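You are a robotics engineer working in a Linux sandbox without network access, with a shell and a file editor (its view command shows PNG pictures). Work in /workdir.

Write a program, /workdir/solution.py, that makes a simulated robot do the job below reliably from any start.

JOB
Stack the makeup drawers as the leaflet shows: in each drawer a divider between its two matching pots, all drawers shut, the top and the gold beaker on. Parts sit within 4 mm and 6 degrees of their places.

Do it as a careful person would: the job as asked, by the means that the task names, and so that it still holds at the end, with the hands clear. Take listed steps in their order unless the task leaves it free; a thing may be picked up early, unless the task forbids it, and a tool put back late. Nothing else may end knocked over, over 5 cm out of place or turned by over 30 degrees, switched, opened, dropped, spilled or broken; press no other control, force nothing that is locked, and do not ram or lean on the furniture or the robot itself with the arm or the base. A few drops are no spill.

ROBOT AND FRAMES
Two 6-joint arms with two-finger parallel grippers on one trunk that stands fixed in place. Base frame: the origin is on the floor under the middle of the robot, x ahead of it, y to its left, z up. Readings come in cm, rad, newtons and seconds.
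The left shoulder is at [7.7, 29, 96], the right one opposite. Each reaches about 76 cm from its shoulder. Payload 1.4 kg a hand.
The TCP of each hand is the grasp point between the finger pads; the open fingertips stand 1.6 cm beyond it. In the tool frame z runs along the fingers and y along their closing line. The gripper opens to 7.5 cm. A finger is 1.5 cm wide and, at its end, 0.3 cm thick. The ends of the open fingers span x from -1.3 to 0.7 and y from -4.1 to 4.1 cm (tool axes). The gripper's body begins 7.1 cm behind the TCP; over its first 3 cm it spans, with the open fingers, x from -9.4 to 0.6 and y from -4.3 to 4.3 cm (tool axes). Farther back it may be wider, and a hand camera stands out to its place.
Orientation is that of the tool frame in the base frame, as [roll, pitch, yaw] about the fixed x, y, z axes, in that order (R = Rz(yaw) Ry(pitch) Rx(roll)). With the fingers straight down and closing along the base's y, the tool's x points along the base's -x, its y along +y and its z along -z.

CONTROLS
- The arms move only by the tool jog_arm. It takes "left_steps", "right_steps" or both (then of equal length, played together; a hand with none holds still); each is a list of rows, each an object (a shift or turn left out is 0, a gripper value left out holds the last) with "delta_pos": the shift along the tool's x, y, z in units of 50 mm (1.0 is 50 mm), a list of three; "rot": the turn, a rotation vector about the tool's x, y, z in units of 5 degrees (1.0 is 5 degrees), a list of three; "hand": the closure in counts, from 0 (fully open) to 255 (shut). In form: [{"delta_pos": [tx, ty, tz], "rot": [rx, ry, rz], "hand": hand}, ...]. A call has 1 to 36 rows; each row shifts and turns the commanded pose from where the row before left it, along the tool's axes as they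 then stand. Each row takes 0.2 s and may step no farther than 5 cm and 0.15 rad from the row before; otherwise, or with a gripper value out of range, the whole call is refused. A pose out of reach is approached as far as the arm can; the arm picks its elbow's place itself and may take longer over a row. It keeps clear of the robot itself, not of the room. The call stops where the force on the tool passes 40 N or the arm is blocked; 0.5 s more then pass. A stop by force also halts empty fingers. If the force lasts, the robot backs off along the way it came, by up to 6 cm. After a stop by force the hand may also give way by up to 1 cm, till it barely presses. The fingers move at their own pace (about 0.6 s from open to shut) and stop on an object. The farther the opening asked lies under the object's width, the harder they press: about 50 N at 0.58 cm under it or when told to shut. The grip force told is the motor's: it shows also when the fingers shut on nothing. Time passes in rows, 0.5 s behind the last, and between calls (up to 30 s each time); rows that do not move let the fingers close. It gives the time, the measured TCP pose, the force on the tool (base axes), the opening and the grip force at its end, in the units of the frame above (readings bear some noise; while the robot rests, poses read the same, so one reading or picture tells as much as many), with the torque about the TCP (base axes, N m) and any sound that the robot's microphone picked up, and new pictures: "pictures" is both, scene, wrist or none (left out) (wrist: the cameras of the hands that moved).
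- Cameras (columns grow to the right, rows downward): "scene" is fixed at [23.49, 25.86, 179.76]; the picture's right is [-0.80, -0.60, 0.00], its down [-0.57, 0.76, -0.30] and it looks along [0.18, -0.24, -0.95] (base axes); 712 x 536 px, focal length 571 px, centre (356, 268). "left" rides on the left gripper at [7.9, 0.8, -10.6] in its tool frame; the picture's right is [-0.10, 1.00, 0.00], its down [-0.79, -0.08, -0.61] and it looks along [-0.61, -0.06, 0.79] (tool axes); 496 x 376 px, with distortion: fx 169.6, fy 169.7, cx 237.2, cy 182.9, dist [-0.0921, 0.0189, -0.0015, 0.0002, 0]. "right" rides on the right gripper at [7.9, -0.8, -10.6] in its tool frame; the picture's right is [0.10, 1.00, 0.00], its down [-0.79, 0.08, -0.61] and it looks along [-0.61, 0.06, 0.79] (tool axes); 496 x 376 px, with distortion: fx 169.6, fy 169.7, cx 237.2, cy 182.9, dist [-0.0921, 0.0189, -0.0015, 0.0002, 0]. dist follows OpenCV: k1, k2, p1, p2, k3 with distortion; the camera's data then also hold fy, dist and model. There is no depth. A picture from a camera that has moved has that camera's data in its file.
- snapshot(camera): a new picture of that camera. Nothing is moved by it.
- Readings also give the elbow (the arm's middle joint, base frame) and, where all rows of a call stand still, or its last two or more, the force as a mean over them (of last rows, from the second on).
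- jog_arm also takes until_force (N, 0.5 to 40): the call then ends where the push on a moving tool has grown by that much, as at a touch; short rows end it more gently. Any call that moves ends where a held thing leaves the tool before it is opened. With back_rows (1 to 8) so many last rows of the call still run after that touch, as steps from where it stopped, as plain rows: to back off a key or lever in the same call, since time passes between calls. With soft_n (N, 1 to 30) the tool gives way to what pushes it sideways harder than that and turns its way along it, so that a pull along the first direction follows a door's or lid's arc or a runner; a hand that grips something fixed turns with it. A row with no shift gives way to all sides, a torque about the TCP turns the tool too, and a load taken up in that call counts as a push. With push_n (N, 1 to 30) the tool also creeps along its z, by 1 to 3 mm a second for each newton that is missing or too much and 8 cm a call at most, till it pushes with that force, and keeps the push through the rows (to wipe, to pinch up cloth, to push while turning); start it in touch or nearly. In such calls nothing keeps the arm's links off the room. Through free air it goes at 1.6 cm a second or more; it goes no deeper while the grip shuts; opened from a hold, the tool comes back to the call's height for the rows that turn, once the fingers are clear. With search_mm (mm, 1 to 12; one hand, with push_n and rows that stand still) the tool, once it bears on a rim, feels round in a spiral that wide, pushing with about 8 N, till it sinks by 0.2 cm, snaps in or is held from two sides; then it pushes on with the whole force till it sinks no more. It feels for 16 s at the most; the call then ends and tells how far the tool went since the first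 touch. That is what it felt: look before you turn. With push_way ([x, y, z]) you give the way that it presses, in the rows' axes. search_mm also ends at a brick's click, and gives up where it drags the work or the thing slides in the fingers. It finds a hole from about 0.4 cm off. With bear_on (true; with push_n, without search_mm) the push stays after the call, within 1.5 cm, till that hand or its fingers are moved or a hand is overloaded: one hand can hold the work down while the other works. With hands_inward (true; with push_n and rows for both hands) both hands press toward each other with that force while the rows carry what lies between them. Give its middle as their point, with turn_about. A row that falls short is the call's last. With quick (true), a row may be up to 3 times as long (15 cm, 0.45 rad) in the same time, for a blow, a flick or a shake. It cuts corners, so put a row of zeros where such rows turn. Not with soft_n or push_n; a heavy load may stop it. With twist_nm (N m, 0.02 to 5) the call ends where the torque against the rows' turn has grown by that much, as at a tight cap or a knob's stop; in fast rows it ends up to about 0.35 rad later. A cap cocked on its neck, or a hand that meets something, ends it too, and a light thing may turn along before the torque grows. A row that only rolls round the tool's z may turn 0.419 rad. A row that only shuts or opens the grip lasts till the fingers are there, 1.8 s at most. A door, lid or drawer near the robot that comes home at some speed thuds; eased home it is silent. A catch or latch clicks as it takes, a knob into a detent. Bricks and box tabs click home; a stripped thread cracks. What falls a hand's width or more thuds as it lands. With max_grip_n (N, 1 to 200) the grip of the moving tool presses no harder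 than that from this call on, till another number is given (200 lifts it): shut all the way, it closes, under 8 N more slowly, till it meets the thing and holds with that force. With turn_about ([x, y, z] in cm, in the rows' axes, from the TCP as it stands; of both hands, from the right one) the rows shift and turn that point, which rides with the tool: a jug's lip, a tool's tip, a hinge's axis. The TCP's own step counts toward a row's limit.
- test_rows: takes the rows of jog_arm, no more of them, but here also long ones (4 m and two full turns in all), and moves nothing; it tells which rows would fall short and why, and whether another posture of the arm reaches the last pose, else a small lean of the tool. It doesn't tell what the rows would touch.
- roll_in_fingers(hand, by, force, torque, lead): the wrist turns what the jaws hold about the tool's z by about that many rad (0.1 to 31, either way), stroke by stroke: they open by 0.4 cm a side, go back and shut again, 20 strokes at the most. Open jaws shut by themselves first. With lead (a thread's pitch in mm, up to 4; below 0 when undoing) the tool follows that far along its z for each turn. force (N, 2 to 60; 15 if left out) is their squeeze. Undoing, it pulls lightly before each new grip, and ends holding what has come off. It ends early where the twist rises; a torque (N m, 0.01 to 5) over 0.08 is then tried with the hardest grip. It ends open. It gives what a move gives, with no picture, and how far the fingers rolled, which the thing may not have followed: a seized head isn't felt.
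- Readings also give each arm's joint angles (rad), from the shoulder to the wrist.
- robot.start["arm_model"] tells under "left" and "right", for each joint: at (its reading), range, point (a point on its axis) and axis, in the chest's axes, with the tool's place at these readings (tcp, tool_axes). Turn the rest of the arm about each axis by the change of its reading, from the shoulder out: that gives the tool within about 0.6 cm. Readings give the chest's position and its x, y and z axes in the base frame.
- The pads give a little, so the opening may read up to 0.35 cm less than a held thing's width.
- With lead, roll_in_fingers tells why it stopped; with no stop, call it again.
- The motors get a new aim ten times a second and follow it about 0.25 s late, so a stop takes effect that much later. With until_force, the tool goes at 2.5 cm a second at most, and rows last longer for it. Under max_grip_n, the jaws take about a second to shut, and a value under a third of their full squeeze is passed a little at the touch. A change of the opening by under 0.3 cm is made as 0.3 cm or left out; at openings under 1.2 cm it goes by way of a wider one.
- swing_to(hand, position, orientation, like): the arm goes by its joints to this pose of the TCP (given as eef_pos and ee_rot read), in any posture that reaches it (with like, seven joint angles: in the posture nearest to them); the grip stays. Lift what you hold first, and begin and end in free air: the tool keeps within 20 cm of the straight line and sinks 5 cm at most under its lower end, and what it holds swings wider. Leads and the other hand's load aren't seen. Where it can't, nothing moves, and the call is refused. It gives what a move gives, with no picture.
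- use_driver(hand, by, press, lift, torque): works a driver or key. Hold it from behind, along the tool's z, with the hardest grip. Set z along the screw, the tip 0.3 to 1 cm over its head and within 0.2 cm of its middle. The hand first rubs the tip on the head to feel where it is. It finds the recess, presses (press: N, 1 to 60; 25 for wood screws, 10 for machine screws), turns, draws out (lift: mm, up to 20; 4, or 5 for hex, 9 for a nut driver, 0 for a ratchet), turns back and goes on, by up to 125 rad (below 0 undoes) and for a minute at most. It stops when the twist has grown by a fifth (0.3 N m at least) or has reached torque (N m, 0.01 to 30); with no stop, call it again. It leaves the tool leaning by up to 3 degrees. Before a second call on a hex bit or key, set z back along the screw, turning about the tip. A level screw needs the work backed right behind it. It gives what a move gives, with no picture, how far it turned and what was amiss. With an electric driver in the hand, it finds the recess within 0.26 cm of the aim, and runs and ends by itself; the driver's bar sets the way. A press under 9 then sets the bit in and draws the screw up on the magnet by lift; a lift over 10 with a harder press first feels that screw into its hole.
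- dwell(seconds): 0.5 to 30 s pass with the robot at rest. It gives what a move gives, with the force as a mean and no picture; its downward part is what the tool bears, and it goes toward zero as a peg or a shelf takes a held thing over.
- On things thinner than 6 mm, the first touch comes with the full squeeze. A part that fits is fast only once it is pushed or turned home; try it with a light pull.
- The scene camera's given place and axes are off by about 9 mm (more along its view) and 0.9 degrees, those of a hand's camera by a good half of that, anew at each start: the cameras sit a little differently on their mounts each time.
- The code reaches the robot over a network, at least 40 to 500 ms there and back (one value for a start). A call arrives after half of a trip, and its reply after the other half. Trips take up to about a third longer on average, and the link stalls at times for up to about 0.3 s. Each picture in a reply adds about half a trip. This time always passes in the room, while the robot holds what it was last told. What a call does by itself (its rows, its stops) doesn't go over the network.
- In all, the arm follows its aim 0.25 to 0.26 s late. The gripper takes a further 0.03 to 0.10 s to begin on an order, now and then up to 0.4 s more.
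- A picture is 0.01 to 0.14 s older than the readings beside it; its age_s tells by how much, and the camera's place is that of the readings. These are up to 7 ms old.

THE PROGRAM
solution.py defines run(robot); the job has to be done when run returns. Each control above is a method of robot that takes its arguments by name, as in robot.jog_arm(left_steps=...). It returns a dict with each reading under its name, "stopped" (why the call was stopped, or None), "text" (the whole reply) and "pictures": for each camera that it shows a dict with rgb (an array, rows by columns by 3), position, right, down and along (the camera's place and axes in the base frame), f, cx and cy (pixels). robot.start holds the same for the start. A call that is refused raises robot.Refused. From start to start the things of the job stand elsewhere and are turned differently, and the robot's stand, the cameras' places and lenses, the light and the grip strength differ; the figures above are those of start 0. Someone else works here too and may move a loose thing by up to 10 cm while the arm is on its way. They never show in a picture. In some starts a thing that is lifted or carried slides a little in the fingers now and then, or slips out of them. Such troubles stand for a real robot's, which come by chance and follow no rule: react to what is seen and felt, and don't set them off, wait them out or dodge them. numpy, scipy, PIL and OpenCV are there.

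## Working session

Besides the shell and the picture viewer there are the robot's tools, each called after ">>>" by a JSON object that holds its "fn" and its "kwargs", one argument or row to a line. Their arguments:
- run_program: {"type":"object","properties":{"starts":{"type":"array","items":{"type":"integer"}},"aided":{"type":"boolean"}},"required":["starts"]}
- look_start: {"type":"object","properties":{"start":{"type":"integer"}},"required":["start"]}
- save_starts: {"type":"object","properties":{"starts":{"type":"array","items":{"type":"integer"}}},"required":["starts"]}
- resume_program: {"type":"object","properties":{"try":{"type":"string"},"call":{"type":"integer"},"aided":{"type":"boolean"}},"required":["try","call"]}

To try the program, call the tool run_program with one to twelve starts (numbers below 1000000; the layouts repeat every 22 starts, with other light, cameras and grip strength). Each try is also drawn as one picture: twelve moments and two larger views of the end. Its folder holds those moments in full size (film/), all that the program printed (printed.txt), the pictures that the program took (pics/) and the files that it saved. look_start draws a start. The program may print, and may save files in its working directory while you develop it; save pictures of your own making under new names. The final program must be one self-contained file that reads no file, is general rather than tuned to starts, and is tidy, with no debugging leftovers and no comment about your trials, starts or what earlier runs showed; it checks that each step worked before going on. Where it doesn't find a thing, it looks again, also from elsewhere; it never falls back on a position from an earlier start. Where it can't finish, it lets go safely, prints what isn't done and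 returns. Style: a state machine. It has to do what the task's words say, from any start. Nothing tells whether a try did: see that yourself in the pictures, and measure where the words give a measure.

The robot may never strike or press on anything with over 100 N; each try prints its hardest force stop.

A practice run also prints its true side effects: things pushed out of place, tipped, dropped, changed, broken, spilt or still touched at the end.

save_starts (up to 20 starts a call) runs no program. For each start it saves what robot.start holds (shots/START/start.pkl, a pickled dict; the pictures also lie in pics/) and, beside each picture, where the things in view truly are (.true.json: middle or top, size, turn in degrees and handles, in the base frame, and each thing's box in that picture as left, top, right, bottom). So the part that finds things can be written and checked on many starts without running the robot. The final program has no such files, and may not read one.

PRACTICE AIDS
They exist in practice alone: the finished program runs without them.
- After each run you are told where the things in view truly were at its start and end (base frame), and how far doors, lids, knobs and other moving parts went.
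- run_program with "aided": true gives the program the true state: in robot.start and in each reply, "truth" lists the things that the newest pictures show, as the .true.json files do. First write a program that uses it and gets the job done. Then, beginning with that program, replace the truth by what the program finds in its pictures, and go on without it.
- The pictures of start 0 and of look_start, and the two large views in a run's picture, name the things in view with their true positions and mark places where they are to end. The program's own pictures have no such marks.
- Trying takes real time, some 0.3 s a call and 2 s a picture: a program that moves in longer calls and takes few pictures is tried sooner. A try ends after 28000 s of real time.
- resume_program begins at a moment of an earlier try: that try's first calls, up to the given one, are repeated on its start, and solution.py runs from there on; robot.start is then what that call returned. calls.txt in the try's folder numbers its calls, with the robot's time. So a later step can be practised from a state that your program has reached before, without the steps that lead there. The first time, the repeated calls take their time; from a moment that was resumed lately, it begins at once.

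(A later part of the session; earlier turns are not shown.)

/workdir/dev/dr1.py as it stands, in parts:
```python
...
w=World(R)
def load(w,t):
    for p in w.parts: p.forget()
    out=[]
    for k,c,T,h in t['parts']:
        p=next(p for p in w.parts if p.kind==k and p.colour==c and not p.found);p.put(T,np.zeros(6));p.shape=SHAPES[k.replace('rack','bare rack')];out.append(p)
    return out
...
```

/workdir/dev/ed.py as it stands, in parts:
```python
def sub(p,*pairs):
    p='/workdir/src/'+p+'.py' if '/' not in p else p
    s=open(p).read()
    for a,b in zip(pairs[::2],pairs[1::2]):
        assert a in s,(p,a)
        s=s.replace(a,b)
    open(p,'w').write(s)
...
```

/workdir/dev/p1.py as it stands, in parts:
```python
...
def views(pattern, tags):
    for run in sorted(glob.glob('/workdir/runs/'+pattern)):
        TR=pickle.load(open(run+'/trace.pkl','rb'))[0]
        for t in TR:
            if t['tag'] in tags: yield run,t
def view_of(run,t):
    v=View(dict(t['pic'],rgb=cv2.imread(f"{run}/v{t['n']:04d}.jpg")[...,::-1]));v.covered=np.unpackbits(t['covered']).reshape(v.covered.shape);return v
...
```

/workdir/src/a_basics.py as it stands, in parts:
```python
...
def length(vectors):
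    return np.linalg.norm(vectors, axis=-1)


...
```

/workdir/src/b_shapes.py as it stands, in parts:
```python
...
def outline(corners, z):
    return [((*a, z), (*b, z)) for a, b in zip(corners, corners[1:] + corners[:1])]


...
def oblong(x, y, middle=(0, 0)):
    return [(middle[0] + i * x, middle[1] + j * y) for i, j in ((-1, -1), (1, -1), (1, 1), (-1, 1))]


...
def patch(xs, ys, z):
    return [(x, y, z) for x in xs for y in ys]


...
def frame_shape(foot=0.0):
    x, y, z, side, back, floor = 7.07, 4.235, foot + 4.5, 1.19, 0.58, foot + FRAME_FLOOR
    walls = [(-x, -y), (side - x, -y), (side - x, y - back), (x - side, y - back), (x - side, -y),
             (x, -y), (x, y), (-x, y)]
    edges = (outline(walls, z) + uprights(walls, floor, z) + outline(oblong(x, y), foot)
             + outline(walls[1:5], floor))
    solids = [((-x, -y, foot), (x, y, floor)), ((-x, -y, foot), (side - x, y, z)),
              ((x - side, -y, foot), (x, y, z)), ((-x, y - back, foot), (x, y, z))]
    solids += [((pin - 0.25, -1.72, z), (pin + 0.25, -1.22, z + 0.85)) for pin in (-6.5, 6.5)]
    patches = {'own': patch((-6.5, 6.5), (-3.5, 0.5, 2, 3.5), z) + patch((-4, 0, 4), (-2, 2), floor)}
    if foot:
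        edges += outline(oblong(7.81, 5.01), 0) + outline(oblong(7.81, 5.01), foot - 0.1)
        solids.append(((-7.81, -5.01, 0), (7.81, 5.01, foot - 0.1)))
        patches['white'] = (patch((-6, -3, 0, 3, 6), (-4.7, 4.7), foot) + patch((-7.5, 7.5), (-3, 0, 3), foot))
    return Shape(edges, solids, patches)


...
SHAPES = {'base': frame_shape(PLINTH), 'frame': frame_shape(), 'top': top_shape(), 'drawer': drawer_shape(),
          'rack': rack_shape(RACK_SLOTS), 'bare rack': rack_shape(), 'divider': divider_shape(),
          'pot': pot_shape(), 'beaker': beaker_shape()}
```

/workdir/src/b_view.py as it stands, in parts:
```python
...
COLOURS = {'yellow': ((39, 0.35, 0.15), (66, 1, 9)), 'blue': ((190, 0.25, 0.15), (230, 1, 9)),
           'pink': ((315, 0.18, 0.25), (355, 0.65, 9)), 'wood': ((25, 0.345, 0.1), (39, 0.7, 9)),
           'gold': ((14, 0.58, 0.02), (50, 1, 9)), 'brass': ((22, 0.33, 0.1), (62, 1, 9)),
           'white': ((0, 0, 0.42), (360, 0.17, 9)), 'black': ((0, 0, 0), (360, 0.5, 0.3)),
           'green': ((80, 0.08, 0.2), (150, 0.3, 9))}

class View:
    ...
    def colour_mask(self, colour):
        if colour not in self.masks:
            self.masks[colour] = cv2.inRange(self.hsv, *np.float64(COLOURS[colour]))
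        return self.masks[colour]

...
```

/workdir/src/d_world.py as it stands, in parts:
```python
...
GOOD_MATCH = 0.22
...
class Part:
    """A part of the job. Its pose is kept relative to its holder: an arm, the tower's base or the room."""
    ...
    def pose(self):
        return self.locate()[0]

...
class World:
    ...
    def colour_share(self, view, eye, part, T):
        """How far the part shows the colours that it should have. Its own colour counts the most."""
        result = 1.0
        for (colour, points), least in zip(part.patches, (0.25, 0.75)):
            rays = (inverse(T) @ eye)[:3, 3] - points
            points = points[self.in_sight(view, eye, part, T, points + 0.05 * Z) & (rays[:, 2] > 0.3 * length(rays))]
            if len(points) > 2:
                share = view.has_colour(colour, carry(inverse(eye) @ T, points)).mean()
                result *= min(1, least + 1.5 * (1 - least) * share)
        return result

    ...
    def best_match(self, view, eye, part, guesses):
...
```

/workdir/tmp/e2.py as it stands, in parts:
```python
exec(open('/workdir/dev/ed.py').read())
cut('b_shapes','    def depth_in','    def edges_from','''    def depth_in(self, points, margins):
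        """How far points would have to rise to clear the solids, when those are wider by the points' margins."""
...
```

```bash
cd /workdir; cat src/f_job.py
```

```text
# ---------------------------------------------------------------------------------- the job

MOST_SETBACKS = 12
MOST_MISSES = 5
GLANCES = ((-6, 0, 2), (-3, 0, 6), (-3, 8, 3), (-3, -8, 3), (8, 0, 4))
MOST_LOOKS = 16
SURVEY_POINTS = TABLE_GRID.reshape(*GRID_SHAPE, 3)[::10, ::10].reshape(-1, 3)


def misplacement(part, place):
    """How far the corners of a part's foot are beside their places, and how high above them."""
    offsets = carry(inverse(place) @ part.pose, part.shape.foot) - part.shape.foot
    beside = offsets.mean(0, keepdims=True) if part.shape.turns == ROUND else offsets
    return length(beside[:, :2]).max(), offsets[:, 2]


class Job:
    """The state machine. Each state is a method that returns the next one."""

    def __init__(self, robot):
        self.robot, self.world, self.steps = robot, World(robot), leaflet()
        self.planner = Planner(self.world, self.steps)
        self.step = self.plan = self.way = self.busy = self.empty_sag = None
        self.setbacks = self.misses = 0
        self.giving_up = False

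    def run(self, state):
        while state:
            try:
                state = state()
            except (Stopped, self.robot.Refused):
                state = self.recover

    # Moves that end with a look

    def watch(self, arm, goals, **options):
        reply = arm.follow(goals, look=True, **options)
        if arm.held and not self.gripping():
            raise Stopped('the hand is empty')
        return self.world.look(arm, reply)

    def travel(self, arm, goal, **options):
        if self.busy not in (None, arm):
            self.park(self.busy)
        self.busy = arm
        return self.watch(arm, self.planner.path(arm, goal), learn=0.7, **options)

    def adjust(self, arm, goal, step=1.0, **options):
        if length(to_twist(inverse(arm.tool) @ goal) / spread(12, 35)) > 1:
            raise Stopped('too far for a straight move')
        return self.watch(arm, line(arm.tool, goal, step, 0.05 * step), **options)

    def rise(self, arm, height, **options):
        """Lifts the tool by this height, or by as much of it as the arm can reach."""
        goals = raised(arm.tool, np.linspace(0, height, 11))
        return self.adjust(arm, goals[max(np.sum(arm.angles_for(goals)[1] > 0) - 1, 0)], step=0.5, **options)

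    def gripping(self):
        return max(self.plan.width - 0.45, 0.1) < self.plan.arm.opening < self.plan.width + 0.3

    def park(self, arm, **options):
        side = np.sign(arm.linkage.foot[1])
        goal = facing_down((20, 37 * side, 96), 25 * side, 12)
        reply = arm.follow(self.planner.path(arm, goal, 4), learn=0.7, **options)
        self.busy = None
        return reply

    # Searching

    def search_scene(self):
        if self.busy:
            self.park(self.busy)
        view = View(self.robot.snapshot(camera='scene')['pictures']['scene'])
        self.world.find_mat(view, self.world.scene_camera()[0])
        for part in self.world.parts:
            if not part.found:
                self.world.search(view, self.world.scene_camera, part)

    def search_in(self, arm, view, wanted=()):
        for part in self.world.parts:
            if part.doubtful:
                self.world.search(view, arm.camera, part, anywhere=part in wanted)

    def search_table(self, wanted, fewest_looks=0):
        """Looks at the wanted parts from near, and at more and more of the mat while any of them is missing."""
        self.search_scene()
        unseen, visited, looks = SURVEY_POINTS, [], dict.fromkeys(wanted, 0)
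        while len(visited) < MOST_LOOKS:
            unseen = unseen[self.world.near_mat(unseen, 4)]
            unclear = [part for part in wanted if part.doubtful and looks[part] < 2]
            suspects, thorough = [part for part in unclear if part.found], len(visited) >= fewest_looks
            points = np.vstack([part.pose[:3, 3] + 2 * Z for part in suspects] + [unseen])
            lookout = self.planner.lookout(points, np.r_[[1] * len(suspects), [0.04] * len(unseen)], visited)
            if not lookout or thorough and not unclear:
                return
            arm, tool, shown = lookout
            view, _ = self.travel(arm, tool, opening=FULL_OPENING)
            self.world.find_mat(view, arm.camera()[0], NEAR)
            self.search_in(arm, view, wanted if thorough else ())
            unseen, visited = unseen[~shown[len(suspects):]], visited + [tool[:3, 3]]
            for part in itertools.compress(suspects, shown):
                looks[part] += 1
                if looks[part] == 2 and part.found and part.merit < SURE_MATCH:
                    part.mirages.append(part.pose[:3, 3])
                    part.forget()
            if not all(part.found for part in suspects):
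                looks.update({part: 0 for part in suspects if not part.found})
                self.search_scene()

    def sight_part(self, move, goal, **options):
        """Moves, and finds the planned part anew. Tells whether it is where it was thought to be."""
        arm, part = self.plan.arm, self.plan.part
        expected, part.merit = part.pose, 0.0
        view, _ = move(arm, goal, **options)
        self.search_in(arm, view, [part])
        if part.merit < GOOD_MATCH:
            return False
        angle, like = yaw_of(inverse(part.pose) @ expected), 2 * np.pi / part.shape.turns
        part.relabel(angle if part.shape.turns == ROUND else like * round(angle / like))
        return length(to_twist(inverse(expected) @ part.pose) / spread(1.5, 10)) < 1

    def tower_seen(self, merits):
        return any((merits.get(step.part) or 0) > SURE_MATCH for step in self.steps if step.done)

    # Where the part is to go

    @property
    def onto_mat(self):
        return self.plan.spot is not None or not self.step.support

    def target(self):
        return self.planner.goal(self.step) if self.plan.spot is None else self.plan.spot

    def tool_for(self, offset):
        """The tool pose that holds the part at an offset from its target."""
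        return self.target() @ offset @ inverse(self.plan.part.relative)

    def hovering(self):
        return self.tool_for(raised(self.step.landing, self.step.hover))

    def misplacement(self, offset=np.eye(4)):
        return misplacement(self.plan.part, self.target() @ offset)

    def steer(self, offset, tolerance):
        """Brings the part to an offset from its target by sight."""
        for attempt in range(5):
            self.adjust(self.plan.arm, self.tool_for(offset), step=0.5)
            beside, heights = self.misplacement(offset)
            if beside < tolerance + 0.02 * attempt and np.abs(heights).max() < 0.35:
                break

    def sink(self, offsets, circle, pace):
        """Lowers the part through offsets from its target, circling a little so that it finds its way in."""
        way = [raised(offsets[0], (inverse(self.target()) @ self.plan.part.pose - offsets[0])[2, 3])]
        for offset in offsets:
            way += line(way[-1], offset, pace, pace / 4)
        rows = np.arange(len(way))
        radii, angles = circle * np.minimum(np.minimum(rows, rows[::-1]) / 2, 1), rows * np.pi / 3 + self.misses
        twists = radii[:, None] * np.c_[np.cos(angles), np.sin(angles), np.zeros((len(rows), 3)), np.sin(0.6 * angles)]
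        twists *= (1, 0.3 if self.step.kind == 'divider' else 1, 0, 0, 0, 0.06)
        self.watch(self.plan.arm, self.tool_for(np.array(way) @ from_twist(twists))[1:], learn=0)
        return self.misplacement()[1].max()

    # States

    def survey(self):
        for arm in self.world.arms:
            self.world.find_fingers(arm, self.robot.start)
            self.world.find_fingers(arm, self.park(arm, opening=FULL_OPENING, look=True))
        self.search_table(self.world.parts, fewest_looks=8)
        return self.next_step if self.world.base.found and self.planner.choose_site() else self.give_up

    def next_step(self):
        self.step = next((step for step in self.steps if not step.done), None)
        self.setbacks = 0
        if not self.step:
            return self.finish
        if self.step.kind in ('frame', 'top'):
            drawer = [step for step in self.steps if step.done and step.kind == 'drawer'][-1]
            if misplacement(drawer.part, self.planner.goal(drawer))[0] > drawer.leeway:
                self.step, drawer.part.seated = drawer, False
        return self.choose_grip

    def candidates(self):
        spare = [part for part in self.world.parts if part.name == self.step.name and not part.seated]
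        return [self.step.part] if self.step.part else spare

    def choose_grip(self):
        if self.setbacks > MOST_SETBACKS:
            return self.give_up
        if not self.step.support and self.setbacks and self.world.base.found:
            self.planner.choose_site()
        parts = [part for part in self.candidates() if part.found]
        self.plan = self.planner.transfer(self.step, parts) if parts else None
        if not self.plan:
            return self.find_again
        self.plan.part.relabel(self.plan.relabel)
        self.plan.origin = self.plan.part.pose
        return self.approach

    def find_again(self):
        self.setbacks += 3
        for part in self.candidates():
            part.forget()
        self.search_table(self.candidates())
        return self.choose_grip

    def approach(self):
        arm, part, grip = self.plan.arm, self.plan.part, self.plan.grip
        part.doubt(spread((0.3, 0.3, 0), np.array([0, 0, 2])))
        there = self.sight_part(self.travel, raised(part.pose @ grip, PICK_LIFT),
                                opening=self.planner.opening(part, self.plan.width))
        for attempt in range(4):
            if not there:
                self.setbacks += 0.5
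                return self.choose_grip if part.merit > GOOD_MATCH else self.find_again
            above = raised(part.pose @ grip, 3.4)
            if attempt and length(to_twist(inverse(above) @ arm.tool) / spread((0.3, 0.25, 0.6), 2.5)) < 1:
                break
            there = self.sight_part(self.adjust, above)
        return self.grasp if there else self.recover

    def grasp(self):
        arm, part, grip = self.plan.arm, self.plan.part, self.plan.grip
        for _ in range(3):
            self.adjust(arm, part.pose @ grip, step=0.6, learn=0.15)
            error = to_twist(inverse(arm.tool) @ part.pose @ grip)
            if length(error / spread(1.5, 15)) > 1:
                return self.recover
            if length(error / spread((0.3, 0.2, 0.3), 2.5)) < 1:
                break
        else:
            return self.recover
        arm.grip(0, max_grip_n=self.plan.squeeze)
        if not self.gripping():
            arm.grip(self.planner.opening(part, self.plan.width))
            self.rise(arm, 4)
            return self.find_again
        # The pads centre the part between them, and leave its place along them as it is.
        error = to_twist(inverse(arm.tool) @ part.pose @ grip)
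        part.put(arm.tool @ from_twist(error * (1, 0, 1, 0, 1, 0)) @ inverse(grip), np.zeros(6), arm)
        part.doubt(spread((0.1, 0.07, 0.1), 1), grip)
        arm.held, self.step.part, self.empty_sag, self.misses = part, part, arm.sag, 0
        beside, heights = self.misplacement()
        if self.step.kind == 'drawer' and not self.onto_mat and beside < 4 and heights.max() < self.step.headroom:
            return self.slide_shut
        return self.lift

    def lift(self):
        arm = self.plan.arm
        height = arm.tool[2, 3] + 3.5
        for _ in range(2):
            if arm.tool[2, 3] < height - 1.2:
                self.rise(arm, height - arm.tool[2, 3], learn=0.85)
        return self.bring

    def bring(self):
        arm = self.plan.arm
        if self.onto_mat:
            self.travel(arm, self.tool_for(shift(z=2)))
            return self.stand_on_mat
        if not self.planner.can_seat(arm, self.step):
            return self.set_aside
        self.world.base.doubt(spread((0.1, 0.1, 0), np.array([0, 0, 0.5])))
        _, merits = self.travel(arm, self.hovering())
        return self.line_up if self.tower_seen(merits) else self.find_tower

    def set_aside(self):
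        """Takes the load to a free spot on the mat, where it can be gripped anew."""
        self.setbacks += 2
        self.plan.spot = self.planner.spot_for_load(self.plan.arm, self.plan.origin)
        return self.let_go if self.plan.spot is None else self.bring

    def find_tower(self):
        """Looks past the load from other places, given toward the camera's side, across and up."""
        arm, base = self.plan.arm, self.world.base
        self.setbacks += 1
        for glance in GLANCES:
            goal = self.hovering()
            goal[:3, 3] += spin(Z, yaw_of(goal)) @ glance
            if arm.angles_for(goal)[1] < 0.02:
                continue
            view, merits = self.travel(arm, goal)
            if not self.tower_seen(merits):
                base.doubt(spread((0.7, 0.7, 0), np.array([0, 0, 4])))
                merits = self.world.observe(view, arm.camera)
            if self.tower_seen(merits):
                self.travel(arm, self.hovering())
                return self.line_up
            base.merit = 0.0
            if self.world.search(view, arm.camera, base) and self.setbacks <= MOST_SETBACKS:
                return self.bring
        return self.set_aside

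    def stand_on_mat(self):
        self.adjust(self.plan.arm, self.tool_for(shift(z=0.9)), step=0.5)
        self.sink([shift(z=-0.6)], 0, 0.15)
        return self.release

    def line_up(self):
        arm = self.plan.arm
        self.way = max(self.step.ways_in(self.misses), key=lambda way: arm.angles_for(self.tool_for(way))[1].min())
        if self.planner.can_seat(arm, self.step):
            self.steer(self.way[0], 0.13)
            if self.step.kind in ('frame', 'top', 'beaker'):
                self.steer(raised(self.way[0], -0.5), 0.07)
        if self.planner.can_seat(arm, self.step):
            return self.enter
        self.rise(arm, 2)
        return self.set_aside

    def enter(self):
        reached = self.sink(self.way[1:], 0.04 * max(self.misses - 1, 0), 0.09)
        return self.seat if reached < 0.8 * self.step.mouth else self.back_out

    def seat(self):
        step = self.step
        for _ in range(3 * (step.kind == 'pot')):
            self.steer(shift(z=0.4), 0.08)
            self.sink([shift(z=-0.05)], 0, 0.1)
            if self.misplacement()[0] < 0.14:
                break
        for press in (0.3, 0.8, 1.5):
            if self.misplacement()[1].max() < step.headroom / 2:
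                break
            self.sink([raised(step.landing, -press)], 0.08 * press, 0.25)
        if self.misplacement()[1].max() > step.headroom:
            return self.back_out
        return self.slide_shut if step.kind == 'drawer' else self.release

    def slide_shut(self):
        for press in (0.15, 0.35):
            self.adjust(self.plan.arm, self.tool_for(shift(0, press, -0.05)), step=0.15, learn=0)
            if (inverse(self.target()) @ self.plan.part.pose)[1, 3] > -0.1:
                break
        return self.release

    def back_out(self):
        self.misses += 1
        self.rise(self.plan.arm, self.step.mouth + 1.0 - self.misplacement()[1].min(), learn=0)
        return self.line_up if self.misses < MOST_MISSES else self.set_aside

    def release(self):
        arm, part = self.plan.arm, self.plan.part
        resting = part.pose
        arm.held, arm.sag = None, self.empty_sag
        part.put(resting, spread(0.12, 1.2), None if self.onto_mat else self.world.base)
        arm.grip(self.plan.width + 1.1)
        part.merit = 0.0
        self.rise(arm, 4, learn=0.7)
        return self.finish if self.giving_up else self.check

    def check(self):
        step, part = self.step, self.plan.part
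        if part.merit < SURE_MATCH:
            part.doubt(spread(0.5, 4))
            self.rise(self.plan.arm, 2)
        if part.merit < GOOD_MATCH:
            return self.find_again
        beside, heights = self.misplacement()
        if self.plan.spot is not None or step.support and (beside > step.leeway or heights.max() > step.headroom):
            self.setbacks += 1
            return self.choose_grip
        if step.support:
            part.put(self.target(), spread((0.03, 0.008, 0.02), np.array([0.1, 0.1, 0.2])), self.world.base)
        part.seated = True
        return self.next_step

    def recover(self):
        """Backs off after a stop or a failed grip, and goes on from what the hand still holds."""
        arm = self.busy
        self.setbacks += 1
        if arm and arm.held and not self.gripping():
            return self.find_dropped
        if self.setbacks > MOST_SETBACKS + 4:
            return self.let_go if arm and arm.held else self.report
        if arm:
            self.rise(arm, 4, learn=0)
        if self.giving_up or self.setbacks > MOST_SETBACKS:
            return self.give_up
        if not (arm and arm.held):
            if self.plan:
                self.planner.failed_picks[self.plan.arm].append(self.plan.origin @ self.plan.grip)
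            return self.choose_grip if self.step else self.survey
        if self.onto_mat and self.misplacement()[0] < 6:
            self.planner.blocked_spots.append((arm.held.shape, self.target()))
            return self.set_aside
        return self.bring

    def find_dropped(self):
        arm, part = self.plan.arm, self.plan.part
        arm.held, arm.sag = None, self.empty_sag
        part.forget()
        view, _ = self.rise(arm, 5, opening=self.plan.width + 1.1)
        if not self.onto_mat:
            merit, T = self.world.best_match(view, arm.camera()[0], part, [self.target()])
            if merit > SURE_MATCH:
                part.put(T, spread(0.12, 1.2), self.world.base)
                return self.check
        self.search_in(arm, view, [part])
        return self.choose_grip

    def give_up(self):
        self.giving_up = True
        return self.set_aside if self.busy and self.busy.held else self.finish

    def let_go(self):
        """The last resort: lowers the load until it is borne, and opens the hand."""
        arm, self.giving_up = self.plan.arm, True
        part, arm.held = arm.held, None
        try:
            arm.play(line(arm.aim, raised(arm.aim, MAT_TOP - 1 - part.pose[2, 3]), 0.5), until_force=6)
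        except Stopped:
            pass
        part.forget()
        arm.grip(self.plan.width + 1.1)
        self.rise(arm, 5)
        return self.finish

    def finish(self):
        if self.busy:
            self.park(self.busy)
        return self.report

    def report(self):
        undone = [str(step) for step in self.steps if not step.done]
        if undone:
            print('Not done:', undone[0])


def run(robot):
    job = Job(robot)
    job.run(job.survey)
```

```bash
cd /workdir/dev; cat ed.py; cat dg.sh; cat l.sh; cat harness.py; cat sc.py; cat build.sh; ls ../runs | tail -15
```

```text
def sub(p,*pairs):
    p='/workdir/src/'+p+'.py' if '/' not in p else p
    s=open(p).read()
    for a,b in zip(pairs[::2],pairs[1::2]):
        assert a in s,(p,a)
        s=s.replace(a,b)
    open(p,'w').write(s)
def cut(p,a,b,new):
    p='/workdir/src/'+p+'.py'
    s=open(p).read();i=s.index(a);j=s.index(b,i) if b else len(s)
    open(p,'w').write(s[:i]+new+s[j:])
#!/bin/bash
# digest without the steps that went plainly
python /workdir/dev/digest.py "$@" | sed -E 's/ ?[a-z]{3}[0-9]+[LR]:a{2,3}g{1,2}u{1,2}b(l{1,5}es{0,5}p{0,2}r|mmr)( |$)/ /g; s/ +/ /g' | awk '/^0/{printf "\n%s",$0;next}{printf "%s",$0}' | sed -E 's/ +/ /g' | cut -c1-${W:-600}; echo
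#!/bin/bash
# l.sh RUN first last : log lines of these calls, shortened
awk -v a=$2 -v b=$3 '{ if ($1 ~ /^#/) n=substr($1,2)+0; if (n>=a && n<=b) print }' /workdir/runs/$1/log.txt | sed -E 's/ w[0-9.]+ / /; s/ +/ /g; s/(\.[0-9])[0-9]/\1/g' | cut -c1-${4:-135}

# ======== development only
import pickle, traceback, os, time as _time
np.set_printoptions(precision=2, suppress=True, linewidth=220)
class Rec:
    def __init__(s, robot): s.r = robot; s.start = robot.start; s.Refused = robot.Refused; s.n = 0; s.pics = 0; s.last = robot.start; s.calls = []
    def __getattr__(s, name):
        if name.startswith('__'): raise AttributeError(name)
        def call(**k):
            r = getattr(s.r, name)(**k); s.n += 1; s.last = r
            s.calls.append((s.n, name, k, {a: b for a, b in r.items() if a not in ('pictures', 'truth')}))
            if r.get('stopped'): LOG('   STOPPED', r['stopped'])
            if r.get('sound') or 'sound' in r.get('text', '') or 'heard' in r.get('text', ''): LOG('   SOUND', [l for l in r['text'].split('\n') if 'sound' in l or 'heard' in l])
            return r
        return call
_out = None; JOB = None; REC = None; TRACE = []
def LOG(*a): print(*a, file=_out, flush=True)
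def _truth(reply):
    H = dict(base=3.3, frame=2.7, top=1.9, drawer=1.8, divider=1.55, pot=1.35, beaker=3.5); o = []
    for t in reply.get('truth', []):
        k = t['name'].split()[-1]
        if k in H: o.append((k, pose(spin(Z, t['yaw'] * DEG), t['centre']) @ shift(0, .8 * (k == 'drawer'), -H[k]), t['tilt']))
    return o
def _snap(tag, view, eye, reply, cam):
    cv2.imwrite(f'v{REC.n:04d}.jpg', reply['pictures'][cam]['rgb'][..., ::-1], [1, 97])
    TRACE.append(dict(n=REC.n, tag=tag, eye=eye, pic={k: v for k, v in reply['pictures'][cam].items() if k != 'rgb'}, covered=np.packbits(view.covered), truth=reply.get('truth'),
                      parts=[(p.kind, p.colour, p.pose, isinstance(p.holder, Arm)) for p in JOB.world.known()]))
_look = World.look
def look(self, arm, reply):
    view, m = _look(self, arm, reply); j = JOB; s = f" #{REC.n} {STATE[:7]} {arm.side[0]} w{arm.opening:.2f} Fz{reply[arm.side + '_contact_force'][2]:.0f} off{arm.reading[2, 3] - arm.aim[2, 3]:.1f}"
    f = lambda T: '%.1f %.1f %.1f/%.1f %.1f %.1f' % (*to_twist(T)[:3] * 10, *to_twist(T)[3:] / DEG)
    try:
        p = j.plan.part
        if STATE in ('approach', 'grasp') and not arm.held: s += ' T@g ' + f(inverse(p.pose) @ arm.tool @ inverse(j.plan.grip) if 0 else inverse(p.pose @ shift(*j.plan.grip[:3, 3])) @ arm.tool @ inverse(pose(j.plan.grip[:3, :3])))
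        elif STATE not in ('survey', 'find_again', 'find_dropped'):
            s += ' P@g ' + f(inverse(j.target()) @ p.pose)
            if arm.held and STATE in ('lift', 'bring', 'back_out', 'recover'): s += ' hand ' + f(p.relative @ j.plan.grip)
            tr = _truth(reply)
            if tr and j.step.support and j.plan.spot is None:
                near = lambda q: min([t for t in tr if t[0] == q.kind], key=lambda t: length(t[1][:3, 3] - q.pose[:3, 3] - ZOFF[0]))
                a, b = near(p), near(j.step.support.part); ZOFF[0] = b[1][:3, 3] - j.step.support.part.pose[:3, 3]; E = inverse(b[1] @ j.step.seat) @ a[1]
                s += ' TRUE %.1f %.1f %.1f' % tuple(E[:3, 3] * 10) + f" {yaw_of(E) / DEG:.0f} t{a[2]}"
    except Exception: pass
    LOG(s, '|', ' '.join(f'{q.kind[:2]}{"*" * (j.plan is not None and q is j.plan.part)}{x * 100:.0f}' for q, x in m.items() if x is not None and (STATE == 'survey' or x < .35 or j.plan and q is j.plan.part or j.step and j.step.support and q is j.step.support.part)))
    _snap(STATE, view, arm.camera()[0], reply, arm.side)
    return view, m
World.look = look; ZOFF = [np.zeros(3)]
_cd = World.check_drawer
def _check_drawer(self, view, camera, d, m):
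    a = d.rest; _cd(self, view, camera, d, m)
    if d.rest is not a: LOG('DRAWER_OUT', d.relative[1, 3].round(2))
World.check_drawer = _check_drawer
_init = Stopped.__init__
Stopped.__init__ = lambda s, *a: (_init(s, *a), LOG('   RAISED', str(a[0])[:40]))[0]
def _save(name, state):
    JOB.robot = JOB.world.robot = None
    for a in JOB.world.arms: a.robot = None
    pickle.dump((JOB, state, REC.n), open(name, 'wb')); _attach()
def _attach():
    JOB.robot = JOB.world.robot = REC
    for a in JOB.world.arms: a.robot = REC
def run(robot):
    global _out, JOB, REC, STATE
    _out = open('log.txt', 'w'); REC = Rec(robot)
    import sys, types
    mod = sys.modules.setdefault('sol', types.ModuleType('sol'))
    for k, v in list(globals().items()):
        if isinstance(v, type) and v.__module__ == Job.__module__ and v is not Job: v.__module__ = 'sol'; setattr(mod, k, v)
    Job.__module__ = 'sol'; mod.Job = Job
    if RESUME:
        JOB, name, REC.n = pickle.load(open(RESUME, 'rb')); _attach(); state = getattr(JOB, name)
        for p in JOB.world.parts: p.shape = SHAPES[p.kind.replace('rack', 'bare rack')]
        for a, b in zip(JOB.steps, leaflet()): vars(a).update({k: v for k, v in vars(b).items() if k not in ('part', 'support')})
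        JOB.planner.seat_costs = {s: JOB.planner.seat_cost(s) for s in JOB.steps}
    else:
        JOB = Job(REC); state = JOB.survey
    def traced(name, method):
        def wrapper(self):
            global STATE
            STATE = name
            if name == 'next_step':
                done = sum(s.done for s in self.steps); _save(f'state{done:02d}_{REC.n}.pkl', name)
                if done >= STOP_AFTER: raise KeyboardInterrupt
            extra = ''
            if name == 'approach':
                p = self.plan; extra = f"{self.step} {p.arm.side} at {p.part.pose[:3, 3]} yaw {yaw_of(p.part.pose) / DEG:.0f} grip {p.grip[:3, 3]} tilt {tilt_of(p.grip @ pose(FINGERS_DOWN)) / DEG:.0f} cost {p.cost:.1f} spot {None if p.spot is None else (p.spot[:2, 3], round(yaw_of(p.spot) / DEG))}"
            if extra or name in ('recover', 'give_up', 'find_again', 'finish', 'find_dropped', 'find_tower', 'set_aside', 'let_go'): LOG(name.upper(), extra)
            return method(self)
        return wrapper
    names = list(vars(Job)); helpers = ('target', 'tool_for', 'misplacement', 'candidates')
    import inspect
    for name in names[names.index('survey'):]:
        m = vars(Job)[name]
        if inspect.isfunction(m) and name not in helpers and m.__code__.co_argcount == 1: setattr(Job, name, traced(name, m))
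    state = getattr(JOB, state.__name__); t0 = _time.process_time()
    try: JOB.run(state)
    except KeyboardInterrupt: pass
    except Exception: LOG(traceback.format_exc()); print('CRASH', traceback.format_exc()[-300:])
    LOG('end cpu', round(_time.process_time() - t0), 'site', JOB.planner.site is not None and (JOB.planner.site[:2, 3], round(yaw_of(JOB.planner.site) / DEG)))
    pickle.dump((TRACE, REC.calls), open('trace.pkl', 'wb'))
# scene search on the parked pictures of earlier runs, against the layouts' truth
exec(open('/workdir/dev/lib.py').read())
import collections
seen=set();tot=collections.Counter();bad=[]
for run in sorted(glob.glob('/workdir/runs/01[3459]_*')+glob.glob('/workdir/runs/02*'))[int(sys.argv[1])::int(sys.argv[2])]:
    st=int(run.split('start')[1])
    fs=sorted(glob.glob(run+'/pics/*scene.png'))
    if st in seen or len(fs)<2: continue
    seen.add(st);f=fs[1];j=json.load(open(f[:-3]+'json'));d={}
    for c in ['scene','left','right']:
        for t in json.load(open(f'/workdir/shots/{st%22}/pics/000_{c}.true.json'))['things']: d[tuple(t['centre'])]=t
    tp=truth_parts(d.values())
    class R: start=pickle.load(open(f'/workdir/shots/{st%22}/start.pkl','rb'))
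    R.start['pictures']['scene']=dict(j,rgb=cv2.imread(f)[...,::-1].copy());w=World(R);v=View(R.start['pictures']['scene']);w.find_mat(v,v.told)
    for p in w.parts: w.search(v,w.scene_camera,p)
    for p in w.parts:
        if p.kind in('rack','beaker'): tot[p.kind,'found' if p.found else 'miss']+=1;continue
        r='miss' if not p.found else 'ok' if min([length((T-p.pose)[:2,3]) for k,n,T,t in tp if k==p.kind]+[99])<5 else 'WRONG'
        tot[p.kind,r]+=1
        if r=='WRONG': bad.append((st,p.kind))
print(dict(tot),bad)
#!/bin/bash
# build.sh            -> final program;  build.sh dev [stop_after] [state.pkl] -> with the logging harness
cd /workdir; cat src/*.py > solution.py
if [ "$1" = dev ]; then cat dev/harness.py >> solution.py; echo "STOP_AFTER = ${2:-99}; RESUME = '${3}'" >> solution.py; fi
python -c "import solution"
016_start120
017_start119
018_start119
019_start120
019_start126
019_start133
019_start134
019_start136
019_start137
019_start138
019_start139
019_start140
019_start141
019_start142
019_start143
```

```bash
cd /workdir; python - <<'E'
exec(open('/workdir/dev/ed.py').read())
sub('b_view',"""           'white': ((0, 0, 0.42), (360, 0.17, 9)), 'black': ((0, 0, 0), (360, 0.5, 0.3)),
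           'green': ((80, 0.08, 0.2), (150, 0.3, 9))}""","""           'white': ((0, 0, 0.42), (360, 0.115, 9)), 'black': ((0, 0, 0), (360, 0.5, 0.3)),
           'green': ((80, 0.08, 0.2), (150, 0.3, 9)), 'marble': ((0, 0, 0.33), (75, 0.22, 9))}""",
"""        if colour not in self.masks:
            self.masks[colour] = cv2.inRange(self.hsv, *np.float64(COLOURS[colour]))
""","""        if colour.startswith('not '):
            return ~self.colour_mask(colour[4:])
        if colour not in self.masks:
            self.masks[colour] = cv2.inRange(self.hsv, *np.float64(COLOURS[colour]))
""")
sub('b_shapes',"""    if foot:
        edges += outline(oblong(7.81, 5.01), 0)""","""    rim = patch((-6, -3, 0, 3, 6), (-4.7, 4.7), foot) + patch((-7.5, 7.5), (-3, 0, 3), foot)
    patches['marble' if foot else 'not marble'] = rim
    if foot:
        edges += outline(oblong(7.81, 5.01), 0)""",
"""        patches['white'] = (patch((-6, -3, 0, 3, 6), (-4.7, 4.7), foot) + patch((-7.5, 7.5), (-3, 0, 3), foot))
""","")
E
cat dev/wh.py | head -40; cat dev/dr1.py | head -30; cat dev/p1.py | head -30
```

```text
exec(open('/workdir/dev/dr1.py').read().split("def variant")[0])
ringP=np.array(patch((-6,-3,0,3,6),(-4.7,4.7),0)+patch((-7.5,7.5),(-3,0,3),0));D={}
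n=0
for run,t in views(sys.argv[1],('survey','approach')):
    if '138' in run: continue
    n+=1
    if t['tag']!='survey' and n%4: continue
    P=load(w,t);v=None;eye=t['eye']
    for p in P:
        if p.pose[2,3]>76 or length(p.pose[:3,3]-eye[:3,3])>36 or p.kind not in('base','frame','divider'): continue
        v=v or view_of(run,t)
        pts={'base':ringP+1.2*Z,'frame':ringP,'divider':p.shape.patches['own']}[p.kind]
        rays=(inverse(p.pose)@eye)[:3,3]-pts;s=w.in_sight(v,eye,p,p.pose,pts+.05*Z)&(rays[:,2]>.3*length(rays))
        if s.sum()<3: continue
        u=v.cells(v.project(carry(inverse(eye)@p.pose,pts[s])));D.setdefault(p.kind,[]).append(v.hsv[u])
def white(h,smax,vmin): return (h[:,1]<smax)&(h[:,2]>vmin)&~((h[:,0]>70)&(h[:,0]<160)&(h[:,1]>.07))
for k,L in D.items():
    A=np.vstack(L);print(k,len(L),'hue',np.percentile(A[:,0],[5,25,50,75,95]).round(),'sat',np.percentile(A[:,1],[5,25,50,75,95]),'val',np.percentile(A[:,2],[5,25,50,75,95]))
    for smax,vmin in((.17,.42),(.25,.3),(.3,.25)): print('   ',smax,vmin,'share pct 2,10,25,50,75,90,98',np.percentile([white(h,smax,vmin).mean() for h in L],[2,10,25,50,75,90,98]))
exec(open('/workdir/dev/p1.py').read().split("if __name__")[0])
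s=pickle.load(open('/workdir/shots/0/start.pkl','rb'))
class R: start=s
w=World(R)
def load(w,t):
    for p in w.parts: p.forget()
    out=[]
    for k,c,T,h in t['parts']:
        p=next(p for p in w.parts if p.kind==k and p.colour==c and not p.found);p.put(T,np.zeros(6));p.shape=SHAPES[k.replace('rack','bare rack')];out.append(p)
    return out
def variant(inner):
    x, y, z, wall = 5.78, 3.885, 3.48, 0.265
    e=block_edges(oblong(x, y), 0, z)+(outline(oblong(x - wall, y - wall), z) if inner else [])
    return Shape(e,SHAPES['drawer'].solids,SHAPES['drawer'].patches)
V={'both':variant(1),'outer':variant(0)};res={}
n=0
for run,t in views(sys.argv[1],('line_up','enter','seat','release')):
    if not t['truth']: continue
    n+=1
    if n%int(sys.argv[2]): continue
    P=load(w,t);B=w.base.pose;tp=truth_parts(t['truth']);Bt=[T for k,_,T,_ in tp if k=='base']
    ds=[p for p,q in zip(P,t['parts']) if p.kind=='drawer' and not q[3] and length((p.pose-B)[:2,3])<2]
    held=[q[0] for q in t['parts'] if q[3]]
    if not ds or not Bt or not held or held[0] not in('pot','divider'): continue
    d=max(ds,key=lambda p:p.pose[2,3]);Dt=min([T for k,_,T,_ in tp if k=='drawer'],key=lambda U:length((inverse(Bt[0])@U-inverse(B)@d.pose)[:3,3]))
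    yt=(inverse(Bt[0])@Dt)[1,3];v=view_of(run,t);z=(inverse(B)@d.pose)[2,3];res.setdefault('was',[]).append((inverse(B)@d.pose)[1,3]-yt)
    for name,S in V.items():
        for sd in (.06,.12,.2):
            for y0 in (-.32,yt+.2,yt-.2):
                d.shape=S;T=B@shift(0,y0,z);r=w.fit(v,t['eye'],d,T,np.diag(spread((.05,sd,.04),.25)**2),True)
exec(open('/workdir/dev/lib.py').read())
def views(pattern, tags):
    for run in sorted(glob.glob('/workdir/runs/'+pattern)):
        TR=pickle.load(open(run+'/trace.pkl','rb'))[0]
        for t in TR:
            if t['tag'] in tags: yield run,t
def view_of(run,t):
    v=View(dict(t['pic'],rgb=cv2.imread(f"{run}/v{t['n']:04d}.jpg")[...,::-1]));v.covered=np.unpackbits(t['covered']).reshape(v.covered.shape);return v
if __name__=='__main__':
    rs=np.arange(1.6,2.1,.02);zs=np.arange(-.3,3,.04);acc=np.zeros((len(zs),len(rs)));N=0;fl=np.zeros((len(zs),len(rs)))
    for run,t in views('013*',('grasp','approach')):
        eye=t['eye']
        for k,c,T,h in t['parts']:
            if k!='pot' or h or T[2,3]>75.2 or length(T[:3,3]-eye[:3,3])>21: continue
            e=(inverse(T)@eye)[:3,3];el=np.arctan2(e[2]-1.3,length(e[:2]))
            if el>70*DEG: continue
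            v=view_of(run,t);rel=inverse(eye)@T
            if not v.shows(carry(rel,np.array([[0,0,1.]]))).all(): continue
            g=np.log(v.image+12);gx,gy=cv2.Sobel(g,cv2.CV_32F,1,0),cv2.Sobel(g,cv2.CV_32F,0,1);m=np.sqrt((gx**2+gy**2).sum(2))
            a0=np.arctan2(e[1],e[0]);A=a0+np.linspace(-1.2,1.2,25)
            P=np.stack(np.broadcast_arrays(rs[None,:,None]*np.cos(A),rs[None,:,None]*np.sin(A),zs[:,None,None]),-1)
            u=v.project(carry(rel,P.reshape(-1,3))).astype(np.float32).reshape(len(zs)*len(rs),-1,2)
            acc+=cv2.remap(m,u,None,cv2.INTER_LINEAR).mean(1).reshape(acc.shape);N+=1
            d=np.arccos(1.9/length(e[:2]));A=a0+np.array([-d,d])
            P=np.stack(np.broadcast_arrays(rs[None,:,None]*np.cos(A),rs[None,:,None]*np.sin(A),zs[:,None,None]),-1)
            u=v.project(carry(rel,P.reshape(-1,3))).astype(np.float32).reshape(len(zs)*len(rs),-1,2)
            fl+=cv2.remap(m,u,None,cv2.INTER_LINEAR).mean(1).reshape(acc.shape)
    print(N);acc/=N;fl/=N
    for lo,hi in((-.3,.6),(.9,2.1),(2.2,3)):
        s=(zs>=lo)&(zs<hi);i,j=np.unravel_index(acc[s].argmax(),acc[s].shape);print('ring z',zs[s][i].round(2),'r',rs[j].round(2),acc[s].max().round(2),'| at r1.9: z',zs[s][acc[s][:,15].argmax()].round(2),'at r1.8',zs[s][acc[s][:,10].argmax()].round(2))
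```

```bash
cd /workdir; python - <<'E'
exec(open('/workdir/dev/ed.py').read())
sub('d_world',"""        for (colour, points), least in zip(part.patches, (0.25, 0.75)):
""","""        for (colour, points), least in zip(part.patches, (0.25,) if part.holder else (0.25, 0.45)):
""")
sub('f_job',"""        if part.merit < GOOD_MATCH:
            return False
        angle, like""","""        if part.merit < GOOD_MATCH:
            return False
        angle, like""")
E
cat > dev/bf.py <<'E'
# base/frame discrimination in wrist views
exec(open('/workdir/dev/dr1.py').read().split("def variant")[0])
res={};n=0
for run,t in views(sys.argv[1],('survey','approach')):
    if '138' in run or '143' in run: continue
    n+=1
    if n%int(sys.argv[2]): continue
    P=load(w,t);v=None;eye=t['eye']
    if sum(p.pose[2,3]>76 for p in P): continue
    for p in P:
        if length(p.pose[:3,3]-eye[:3,3])>36 or p.kind not in('base','frame'): continue
        v=v or view_of(run,t);T=p.pose
        for kind in('base','frame'):
            q=Part.__new__(Part);q.__dict__.update(p.__dict__);p.shape=SHAPES[kind];p.patches=[('wood' if a=='own' else a,b) for a,b in p.shape.patches.items()]
            m,_=w.best_match(v,eye,p,[T]);p.__dict__.update(q.__dict__)
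            if m: res.setdefault((p.kind,kind),[]).append(m)
for k,L in res.items(): print('real %s model %s'%k,len(L),np.percentile(L,[2,10,25,50,75,90,98]).round(2))
E
(python dev/sc.py 0 2 > tmp/a0.txt & python dev/sc.py 1 2 > tmp/a1.txt; wait); cat tmp/a0.txt tmp/a1.txt; python dev/bf.py '019*' 1
```

```text
{('base', 'ok'): 17, ('top', 'ok'): 18, ('frame', 'ok'): 35, ('drawer', 'ok'): 54, ('beaker', 'found'): 17, ('pot', 'ok'): 102, ('rack', 'found'): 16, ('divider', 'ok'): 48, ('base', 'miss'): 1, ('frame', 'miss'): 1, ('beaker', 'miss'): 1, ('pot', 'miss'): 6, ('rack', 'miss'): 2, ('divider', 'miss'): 6} []
{('base', 'ok'): 18, ('top', 'ok'): 19, ('frame', 'ok'): 36, ('drawer', 'ok'): 55, ('beaker', 'found'): 18, ('pot', 'ok'): 107, ('rack', 'found'): 17, ('divider', 'ok'): 51, ('base', 'miss'): 1, ('frame', 'WRONG'): 2, ('beaker', 'miss'): 1, ('pot', 'miss'): 7, ('rack', 'miss'): 2, ('divider', 'miss'): 6, ('drawer', 'miss'): 2} [(119, 'frame'), (126, 'frame')]
real base model base 44 [0.45 0.49 0.51 0.56 0.59 0.6  0.61]
real base model frame 44 [0.2  0.22 0.25 0.26 0.32 0.4  0.5 ]
real frame model base 67 [0.04 0.13 0.16 0.19 0.21 0.28 0.52]
real frame model frame 65 [0.13 0.36 0.48 0.53 0.57 0.6  0.62]
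```

```bash
cd /workdir; cp src/d_world.py tmp/d_keep.py; sed -i 's/else (0.25, 0.45))/else (0.25, 0.75 if part.kind=="rack" else 0.45))/' src/d_world.py; (python dev/sc.py 0 2 > tmp/a0.txt & python dev/sc.py 1 2 > tmp/a1.txt; wait); cat tmp/a0.txt tmp/a1.txt | grep -o "('rack[^:]*: [0-9]*\|('divider[^:]*: [0-9]*"; cp tmp/d_keep.py src/d_world.py; cp src/b_view.py tmp/b_keep.py;  sed -i 's/(360, 0.115, 9)/(360, 0.17, 9)/' src/b_view.py; (python dev/sc.py 0 2 > tmp/a0.txt & python dev/sc.py 1 2 > tmp/a1.txt; wait); cat tmp/a0.txt tmp/a1.txt | grep -o "('rack[^:]*: [0-9]*\|('divider[^:]*: [0-9]*"; cp tmp/b_keep.py src/b_view.py
```

```text
('rack', 'found'): 16
('divider', 'ok'): 48
('rack', 'miss'): 2
('divider', 'miss'): 6
('rack', 'found'): 17
('divider', 'ok'): 51
('rack', 'miss'): 2
('divider', 'miss'): 6
('rack', 'found'): 16
('divider', 'ok'): 48
('rack', 'miss'): 2
('divider', 'miss'): 6
('rack', 'found'): 17
('divider', 'ok'): 51
('rack', 'miss'): 2
('divider', 'miss'): 6
```

```bash
cd /workdir; grep -n "FIND_TOWER\|SET_ASIDE\|^APPROACH\|GIVE" runs/019_start141/log.txt | cut -c1-170 | head -40
```

```text
9:APPROACH wood base at 0 cm right at [58.17 -3.91 74.85] yaw -125 grip [ 6.5  -1.04  4.41] tilt 28 cost 2.1 spot None
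19:APPROACH yellow drawer at 2 cm left at [51.7  35.37 74.82] yaw -91 grip [ 2.05 -3.75  2.92] tilt 10 cost 0.4 spot None
25:FIND_TOWER 
36:APPROACH white divider at 2 cm right at [ 54.78 -21.23  75.18] yaw -91 grip [ 0.   -0.68  3.01] tilt 19 cost 0.1 spot None
46:APPROACH yellow pot at 2 cm right at [ 45.75 -23.08  74.8 ] yaw -165 grip [0.68 0.   2.61] tilt 19 cost 0.4 spot None
58:APPROACH yellow pot at 2 cm right at [ 38.71 -16.02  74.77] yaw 176 grip [0.58 0.   2.71] tilt 10 cost 0.4 spot None
70:APPROACH wood frame at 6 cm right at [33.32 13.62 74.7 ] yaw -92 grip [0.68 3.95 3.31] tilt 19 cost 0.1 spot None
82:APPROACH blue drawer at 6 cm left at [52.38 17.83 74.84] yaw -91 grip [ 2.02 -3.75  2.81] tilt 19 cost 0.3 spot None
88:FIND_TOWER 
93:SET_ASIDE 
98:APPROACH blue drawer at 6 cm left at [45.6  17.45 74.88] yaw 0 grip [ 2.02 -3.75  2.81] tilt 19 cost 0.1 spot None
104:FIND_TOWER 
109:SET_ASIDE 
114:APPROACH blue drawer at 6 cm left at [45.78 17.46 74.87] yaw 0 grip [ 2.02 -3.75  2.81] tilt 19 cost 0.1 spot None
120:FIND_TOWER 
124:SET_ASIDE 
129:APPROACH blue drawer at 6 cm left at [45.82 17.47 74.88] yaw 0 grip [ 2.02 -3.75  2.81] tilt 19 cost 0.1 spot None
135:FIND_TOWER 
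139:SET_ASIDE 
144:GIVE_UP 
```

```bash
cd /workdir; dev/l.sh 019_start141 22 34 170; dev/l.sh 019_start141 84 95 170; ls runs/019_start141/v00[89]*.jpg | tr '\n' ' '
```

```text
 #22 lift r Fz-7 off-2.6 P@g -4.9 120.1 7.1/-2.1 -3.1 -19.8 hand -1.6 -0.0 -0.9/-0.3 -0.3 -0.1 | ba*61 po32
 #23 lift r Fz-6 off-3.6 P@g 6.0 108.0 15.2/-4.3 -5.9 -19.4 hand -1.6 -0.0 -0.8/-0.2 -0.3 -0.1 | ba*61 ra32
 #24 bring r Fz-7 off-2.9 P@g 5.1 -3.0 18.9/-1.0 -1.5 0.3 hand -1.6 -0.0 -0.7/-0.2 -0.2 -0.0 | ba*62
 #25 stand_o r Fz-4 off-2.2 P@g 1.3 -0.5 8.9/-0.4 -0.6 0.1 | ba*62 di32
 #26 stand_o r Fz-0 off-1.6 P@g 1.1 -0.6 0.3/0.1 -0.0 0.2 | ba*61 ra34 di26
 #28 release r Fz-2 off-0.5 P@g 0.9 -0.6 0.7/0.0 -0.2 0.4 | ba*60
APPROACH yellow drawer at 2 cm left at [51.7 35.3 74.8] yaw -91 grip [ 2.0 -3.7 2.9] tilt 10 cost 0.4 spot None
 #30 approac l Fz-0 off0.2 T@g -5.5 3.1 56.7/0.2 0.4 -0.1 | dr*57
 #31 approac l Fz0 off0.3 T@g -2.2 0.8 35.3/-0.1 0.1 0.0 | dr*58
 #32 grasp l Fz1 off0.3 T@g -0.9 -0.2 0.6/-0.1 0.1 -0.0 | dr*54
 #34 lift l Fz-2 off-0.7 P@g -377.4 -30.0 15.2/-1.1 -0.1 14.1 hand 0.6 0.1 -2.8/0.5 0.1 -0.0 TRUE -378.9 -27.4 14.5 14 t1 | dr*57
 #84 release r Fz-2 off-0.5 P@g 0.7 -0.2 -0.3/-0.2 -0.5 0.3 TRUE 0.9 1.0 0.7 93 t0 | dr68 po*66
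APPROACH wood frame at 6 cm right at [33.3 13.6 74.7 ] yaw -92 grip [0.6 3.9 3.3] tilt 19 cost 0.1 spot None
 #85 approac r Fz-0 off-0.5 T@g 0.1 8.7 53.6/-0.0 0.1 0.0 | ba64 fr*56
 #86 approac r Fz1 off0.4 T@g 0.3 5.4 35.3/0.4 0.4 0.1 | ba65 fr*55
 #87 grasp r Fz0 off0.4 T@g -0.8 0.4 1.0/0.1 0.2 0.2 | ba64 fr*55
 #89 lift r Fz-3 off-1.4 P@g -118.5 -153.3 -31.4/7.9 -0.3 13.5 hand 0.3 -0.3 -0.6/-0.7 0.1 0.0 TRUE -119.7 -156.6 -32.0 13 t8 | fr*58 ba66
 #90 bring r Fz-1 off-0.9 P@g -1.9 0.7 29.8/0.5 -0.3 0.2 hand 0.3 -0.3 -0.5/-0.7 0.2 0.0 TRUE -1.9 -0.5 30.0 -1 t1 | fr*58 ba56
 #91 line_up r Fz-0 off-0.9 P@g 0.2 -2.0 13.9/-0.1 -0.1 0.0 TRUE -0.2 -3.2 14.0 -1 t1 | fr*60 ba64
 #92 line_up r Fz-0 off-0.1 P@g -1.1 -0.1 17.2/-0.1 0.0 -0.1 TRUE -0.7 -1.2 17.0 -1 t1 | fr*57 ba61
 #93 line_up r Fz-1 off-0.8 P@g 0.5 0.4 11.2/0.0 0.2 -0.2 TRUE 0.2 -1.0 11.0 -1 t1 | fr*57 ba62
 #94 line_up r Fz-2 off-0.2 P@g 0.1 0.2 11.4/-0.0 -0.1 0.0 TRUE 0.2 -1.0 12.0 -1 t1 | fr*56 ba62
 #95 enter r Fz1 off0.3 P@g 0.1 0.2 0.7/0.1 0.1 0.2 TRUE 0.2 -1.0 1.0 -0 t1 | fr*54 ba61
runs/019_start141/v0080.jpg runs/019_start141/v0081.jpg runs/019_start141/v0082.jpg runs/019_start141/v0084.jpg runs/019_start141/v0085.jpg runs/019_start141/v0086.jpg runs/019_start141/v0087.jpg runs/019_start141/v0089.jpg runs/019_start141/v0090.jpg runs/019_start141/v0091.jpg runs/019_start141/v0092.jpg runs/019_start141/v0093.jpg runs/019_start141/v0094.jpg runs/019_start141/v0095.jpg runs/019_start141/v0097.jpg runs/019_start141/v0099.jpg 
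```

```bash
cd /workdir; sed -n '24,28p;86,93p' runs/019_start141/log.txt | cut -c1-190; python dev/show.py 019_start141 105 106 107 108
```

```text
 #35 bring l w0.25 Fz1 off-0.1 P@g -2.5 -2.4 68.7/0.1 -0.1 0.2 hand 0.7 0.2 -2.8/0.4 0.1 -0.1 TRUE -1.7 -2.6 68.5 -0 t0 | dr*48
FIND_TOWER 
 #36 find_to l w0.25 Fz-1 off-0.5 P@g 58.3 -4.0 91.2/-0.1 0.1 0.2 TRUE 57.7 -5.3 90.5 -0 t1 | dr*48
 #37 find_to l w0.25 Fz1 off-0.7 P@g 28.9 -5.1 127.5/-0.4 0.6 -0.0 TRUE 28.6 -4.3 127.5 -0 t0 | dr*44
 #38 find_to l w0.25 Fz-0 off-0.4 P@g 31.2 -82.0 97.5/-0.5 -0.1 -0.2 TRUE 29.9 -83.4 97.5 -1 t1 | dr*48
 #103 lift l w0.25 Fz-1 off-0.9 P@g -211.0 21.1 -33.7/-0.8 0.4 13.6 hand -1.1 0.1 -1.8/-0.1 -0.1 0.2 TRUE -211.8 22.5 -33.5 13 t1 | dr*50
 #104 bring l w0.25 Fz-2 off-0.7 P@g -1.6 -3.3 70.3/0.0 0.1 -0.1 hand -1.0 0.1 -1.7/0.2 -0.0 0.2 TRUE -0.4 -3.4 70.5 -1 t0 | dr*48
FIND_TOWER 
 #105 find_to l w0.25 Fz2 off-0.6 P@g 58.4 -4.4 87.9/-0.5 -0.2 0.2 TRUE 59.7 -4.8 87.5 -0 t1 | dr*48
 #106 find_to l w0.25 Fz1 off-0.6 P@g 36.5 5.5 131.4/2.2 -1.3 0.2 TRUE 35.4 5.6 131.5 -0 t3 | dr*48
 #107 find_to l w0.25 Fz-5 off-0.5 P@g 29.4 -86.2 100.9/-1.1 0.9 -0.1 TRUE 28.3 -85.8 101.5 -0 t1 | dr*46
 #108 find_to l w0.25 Fz-1 off-0.3 P@g -82.9 -3.1 112.4/-0.0 -0.1 0.1 TRUE -84.4 -1.6 113.5 -0 t1 | dr*50
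SET_ASIDE 
```

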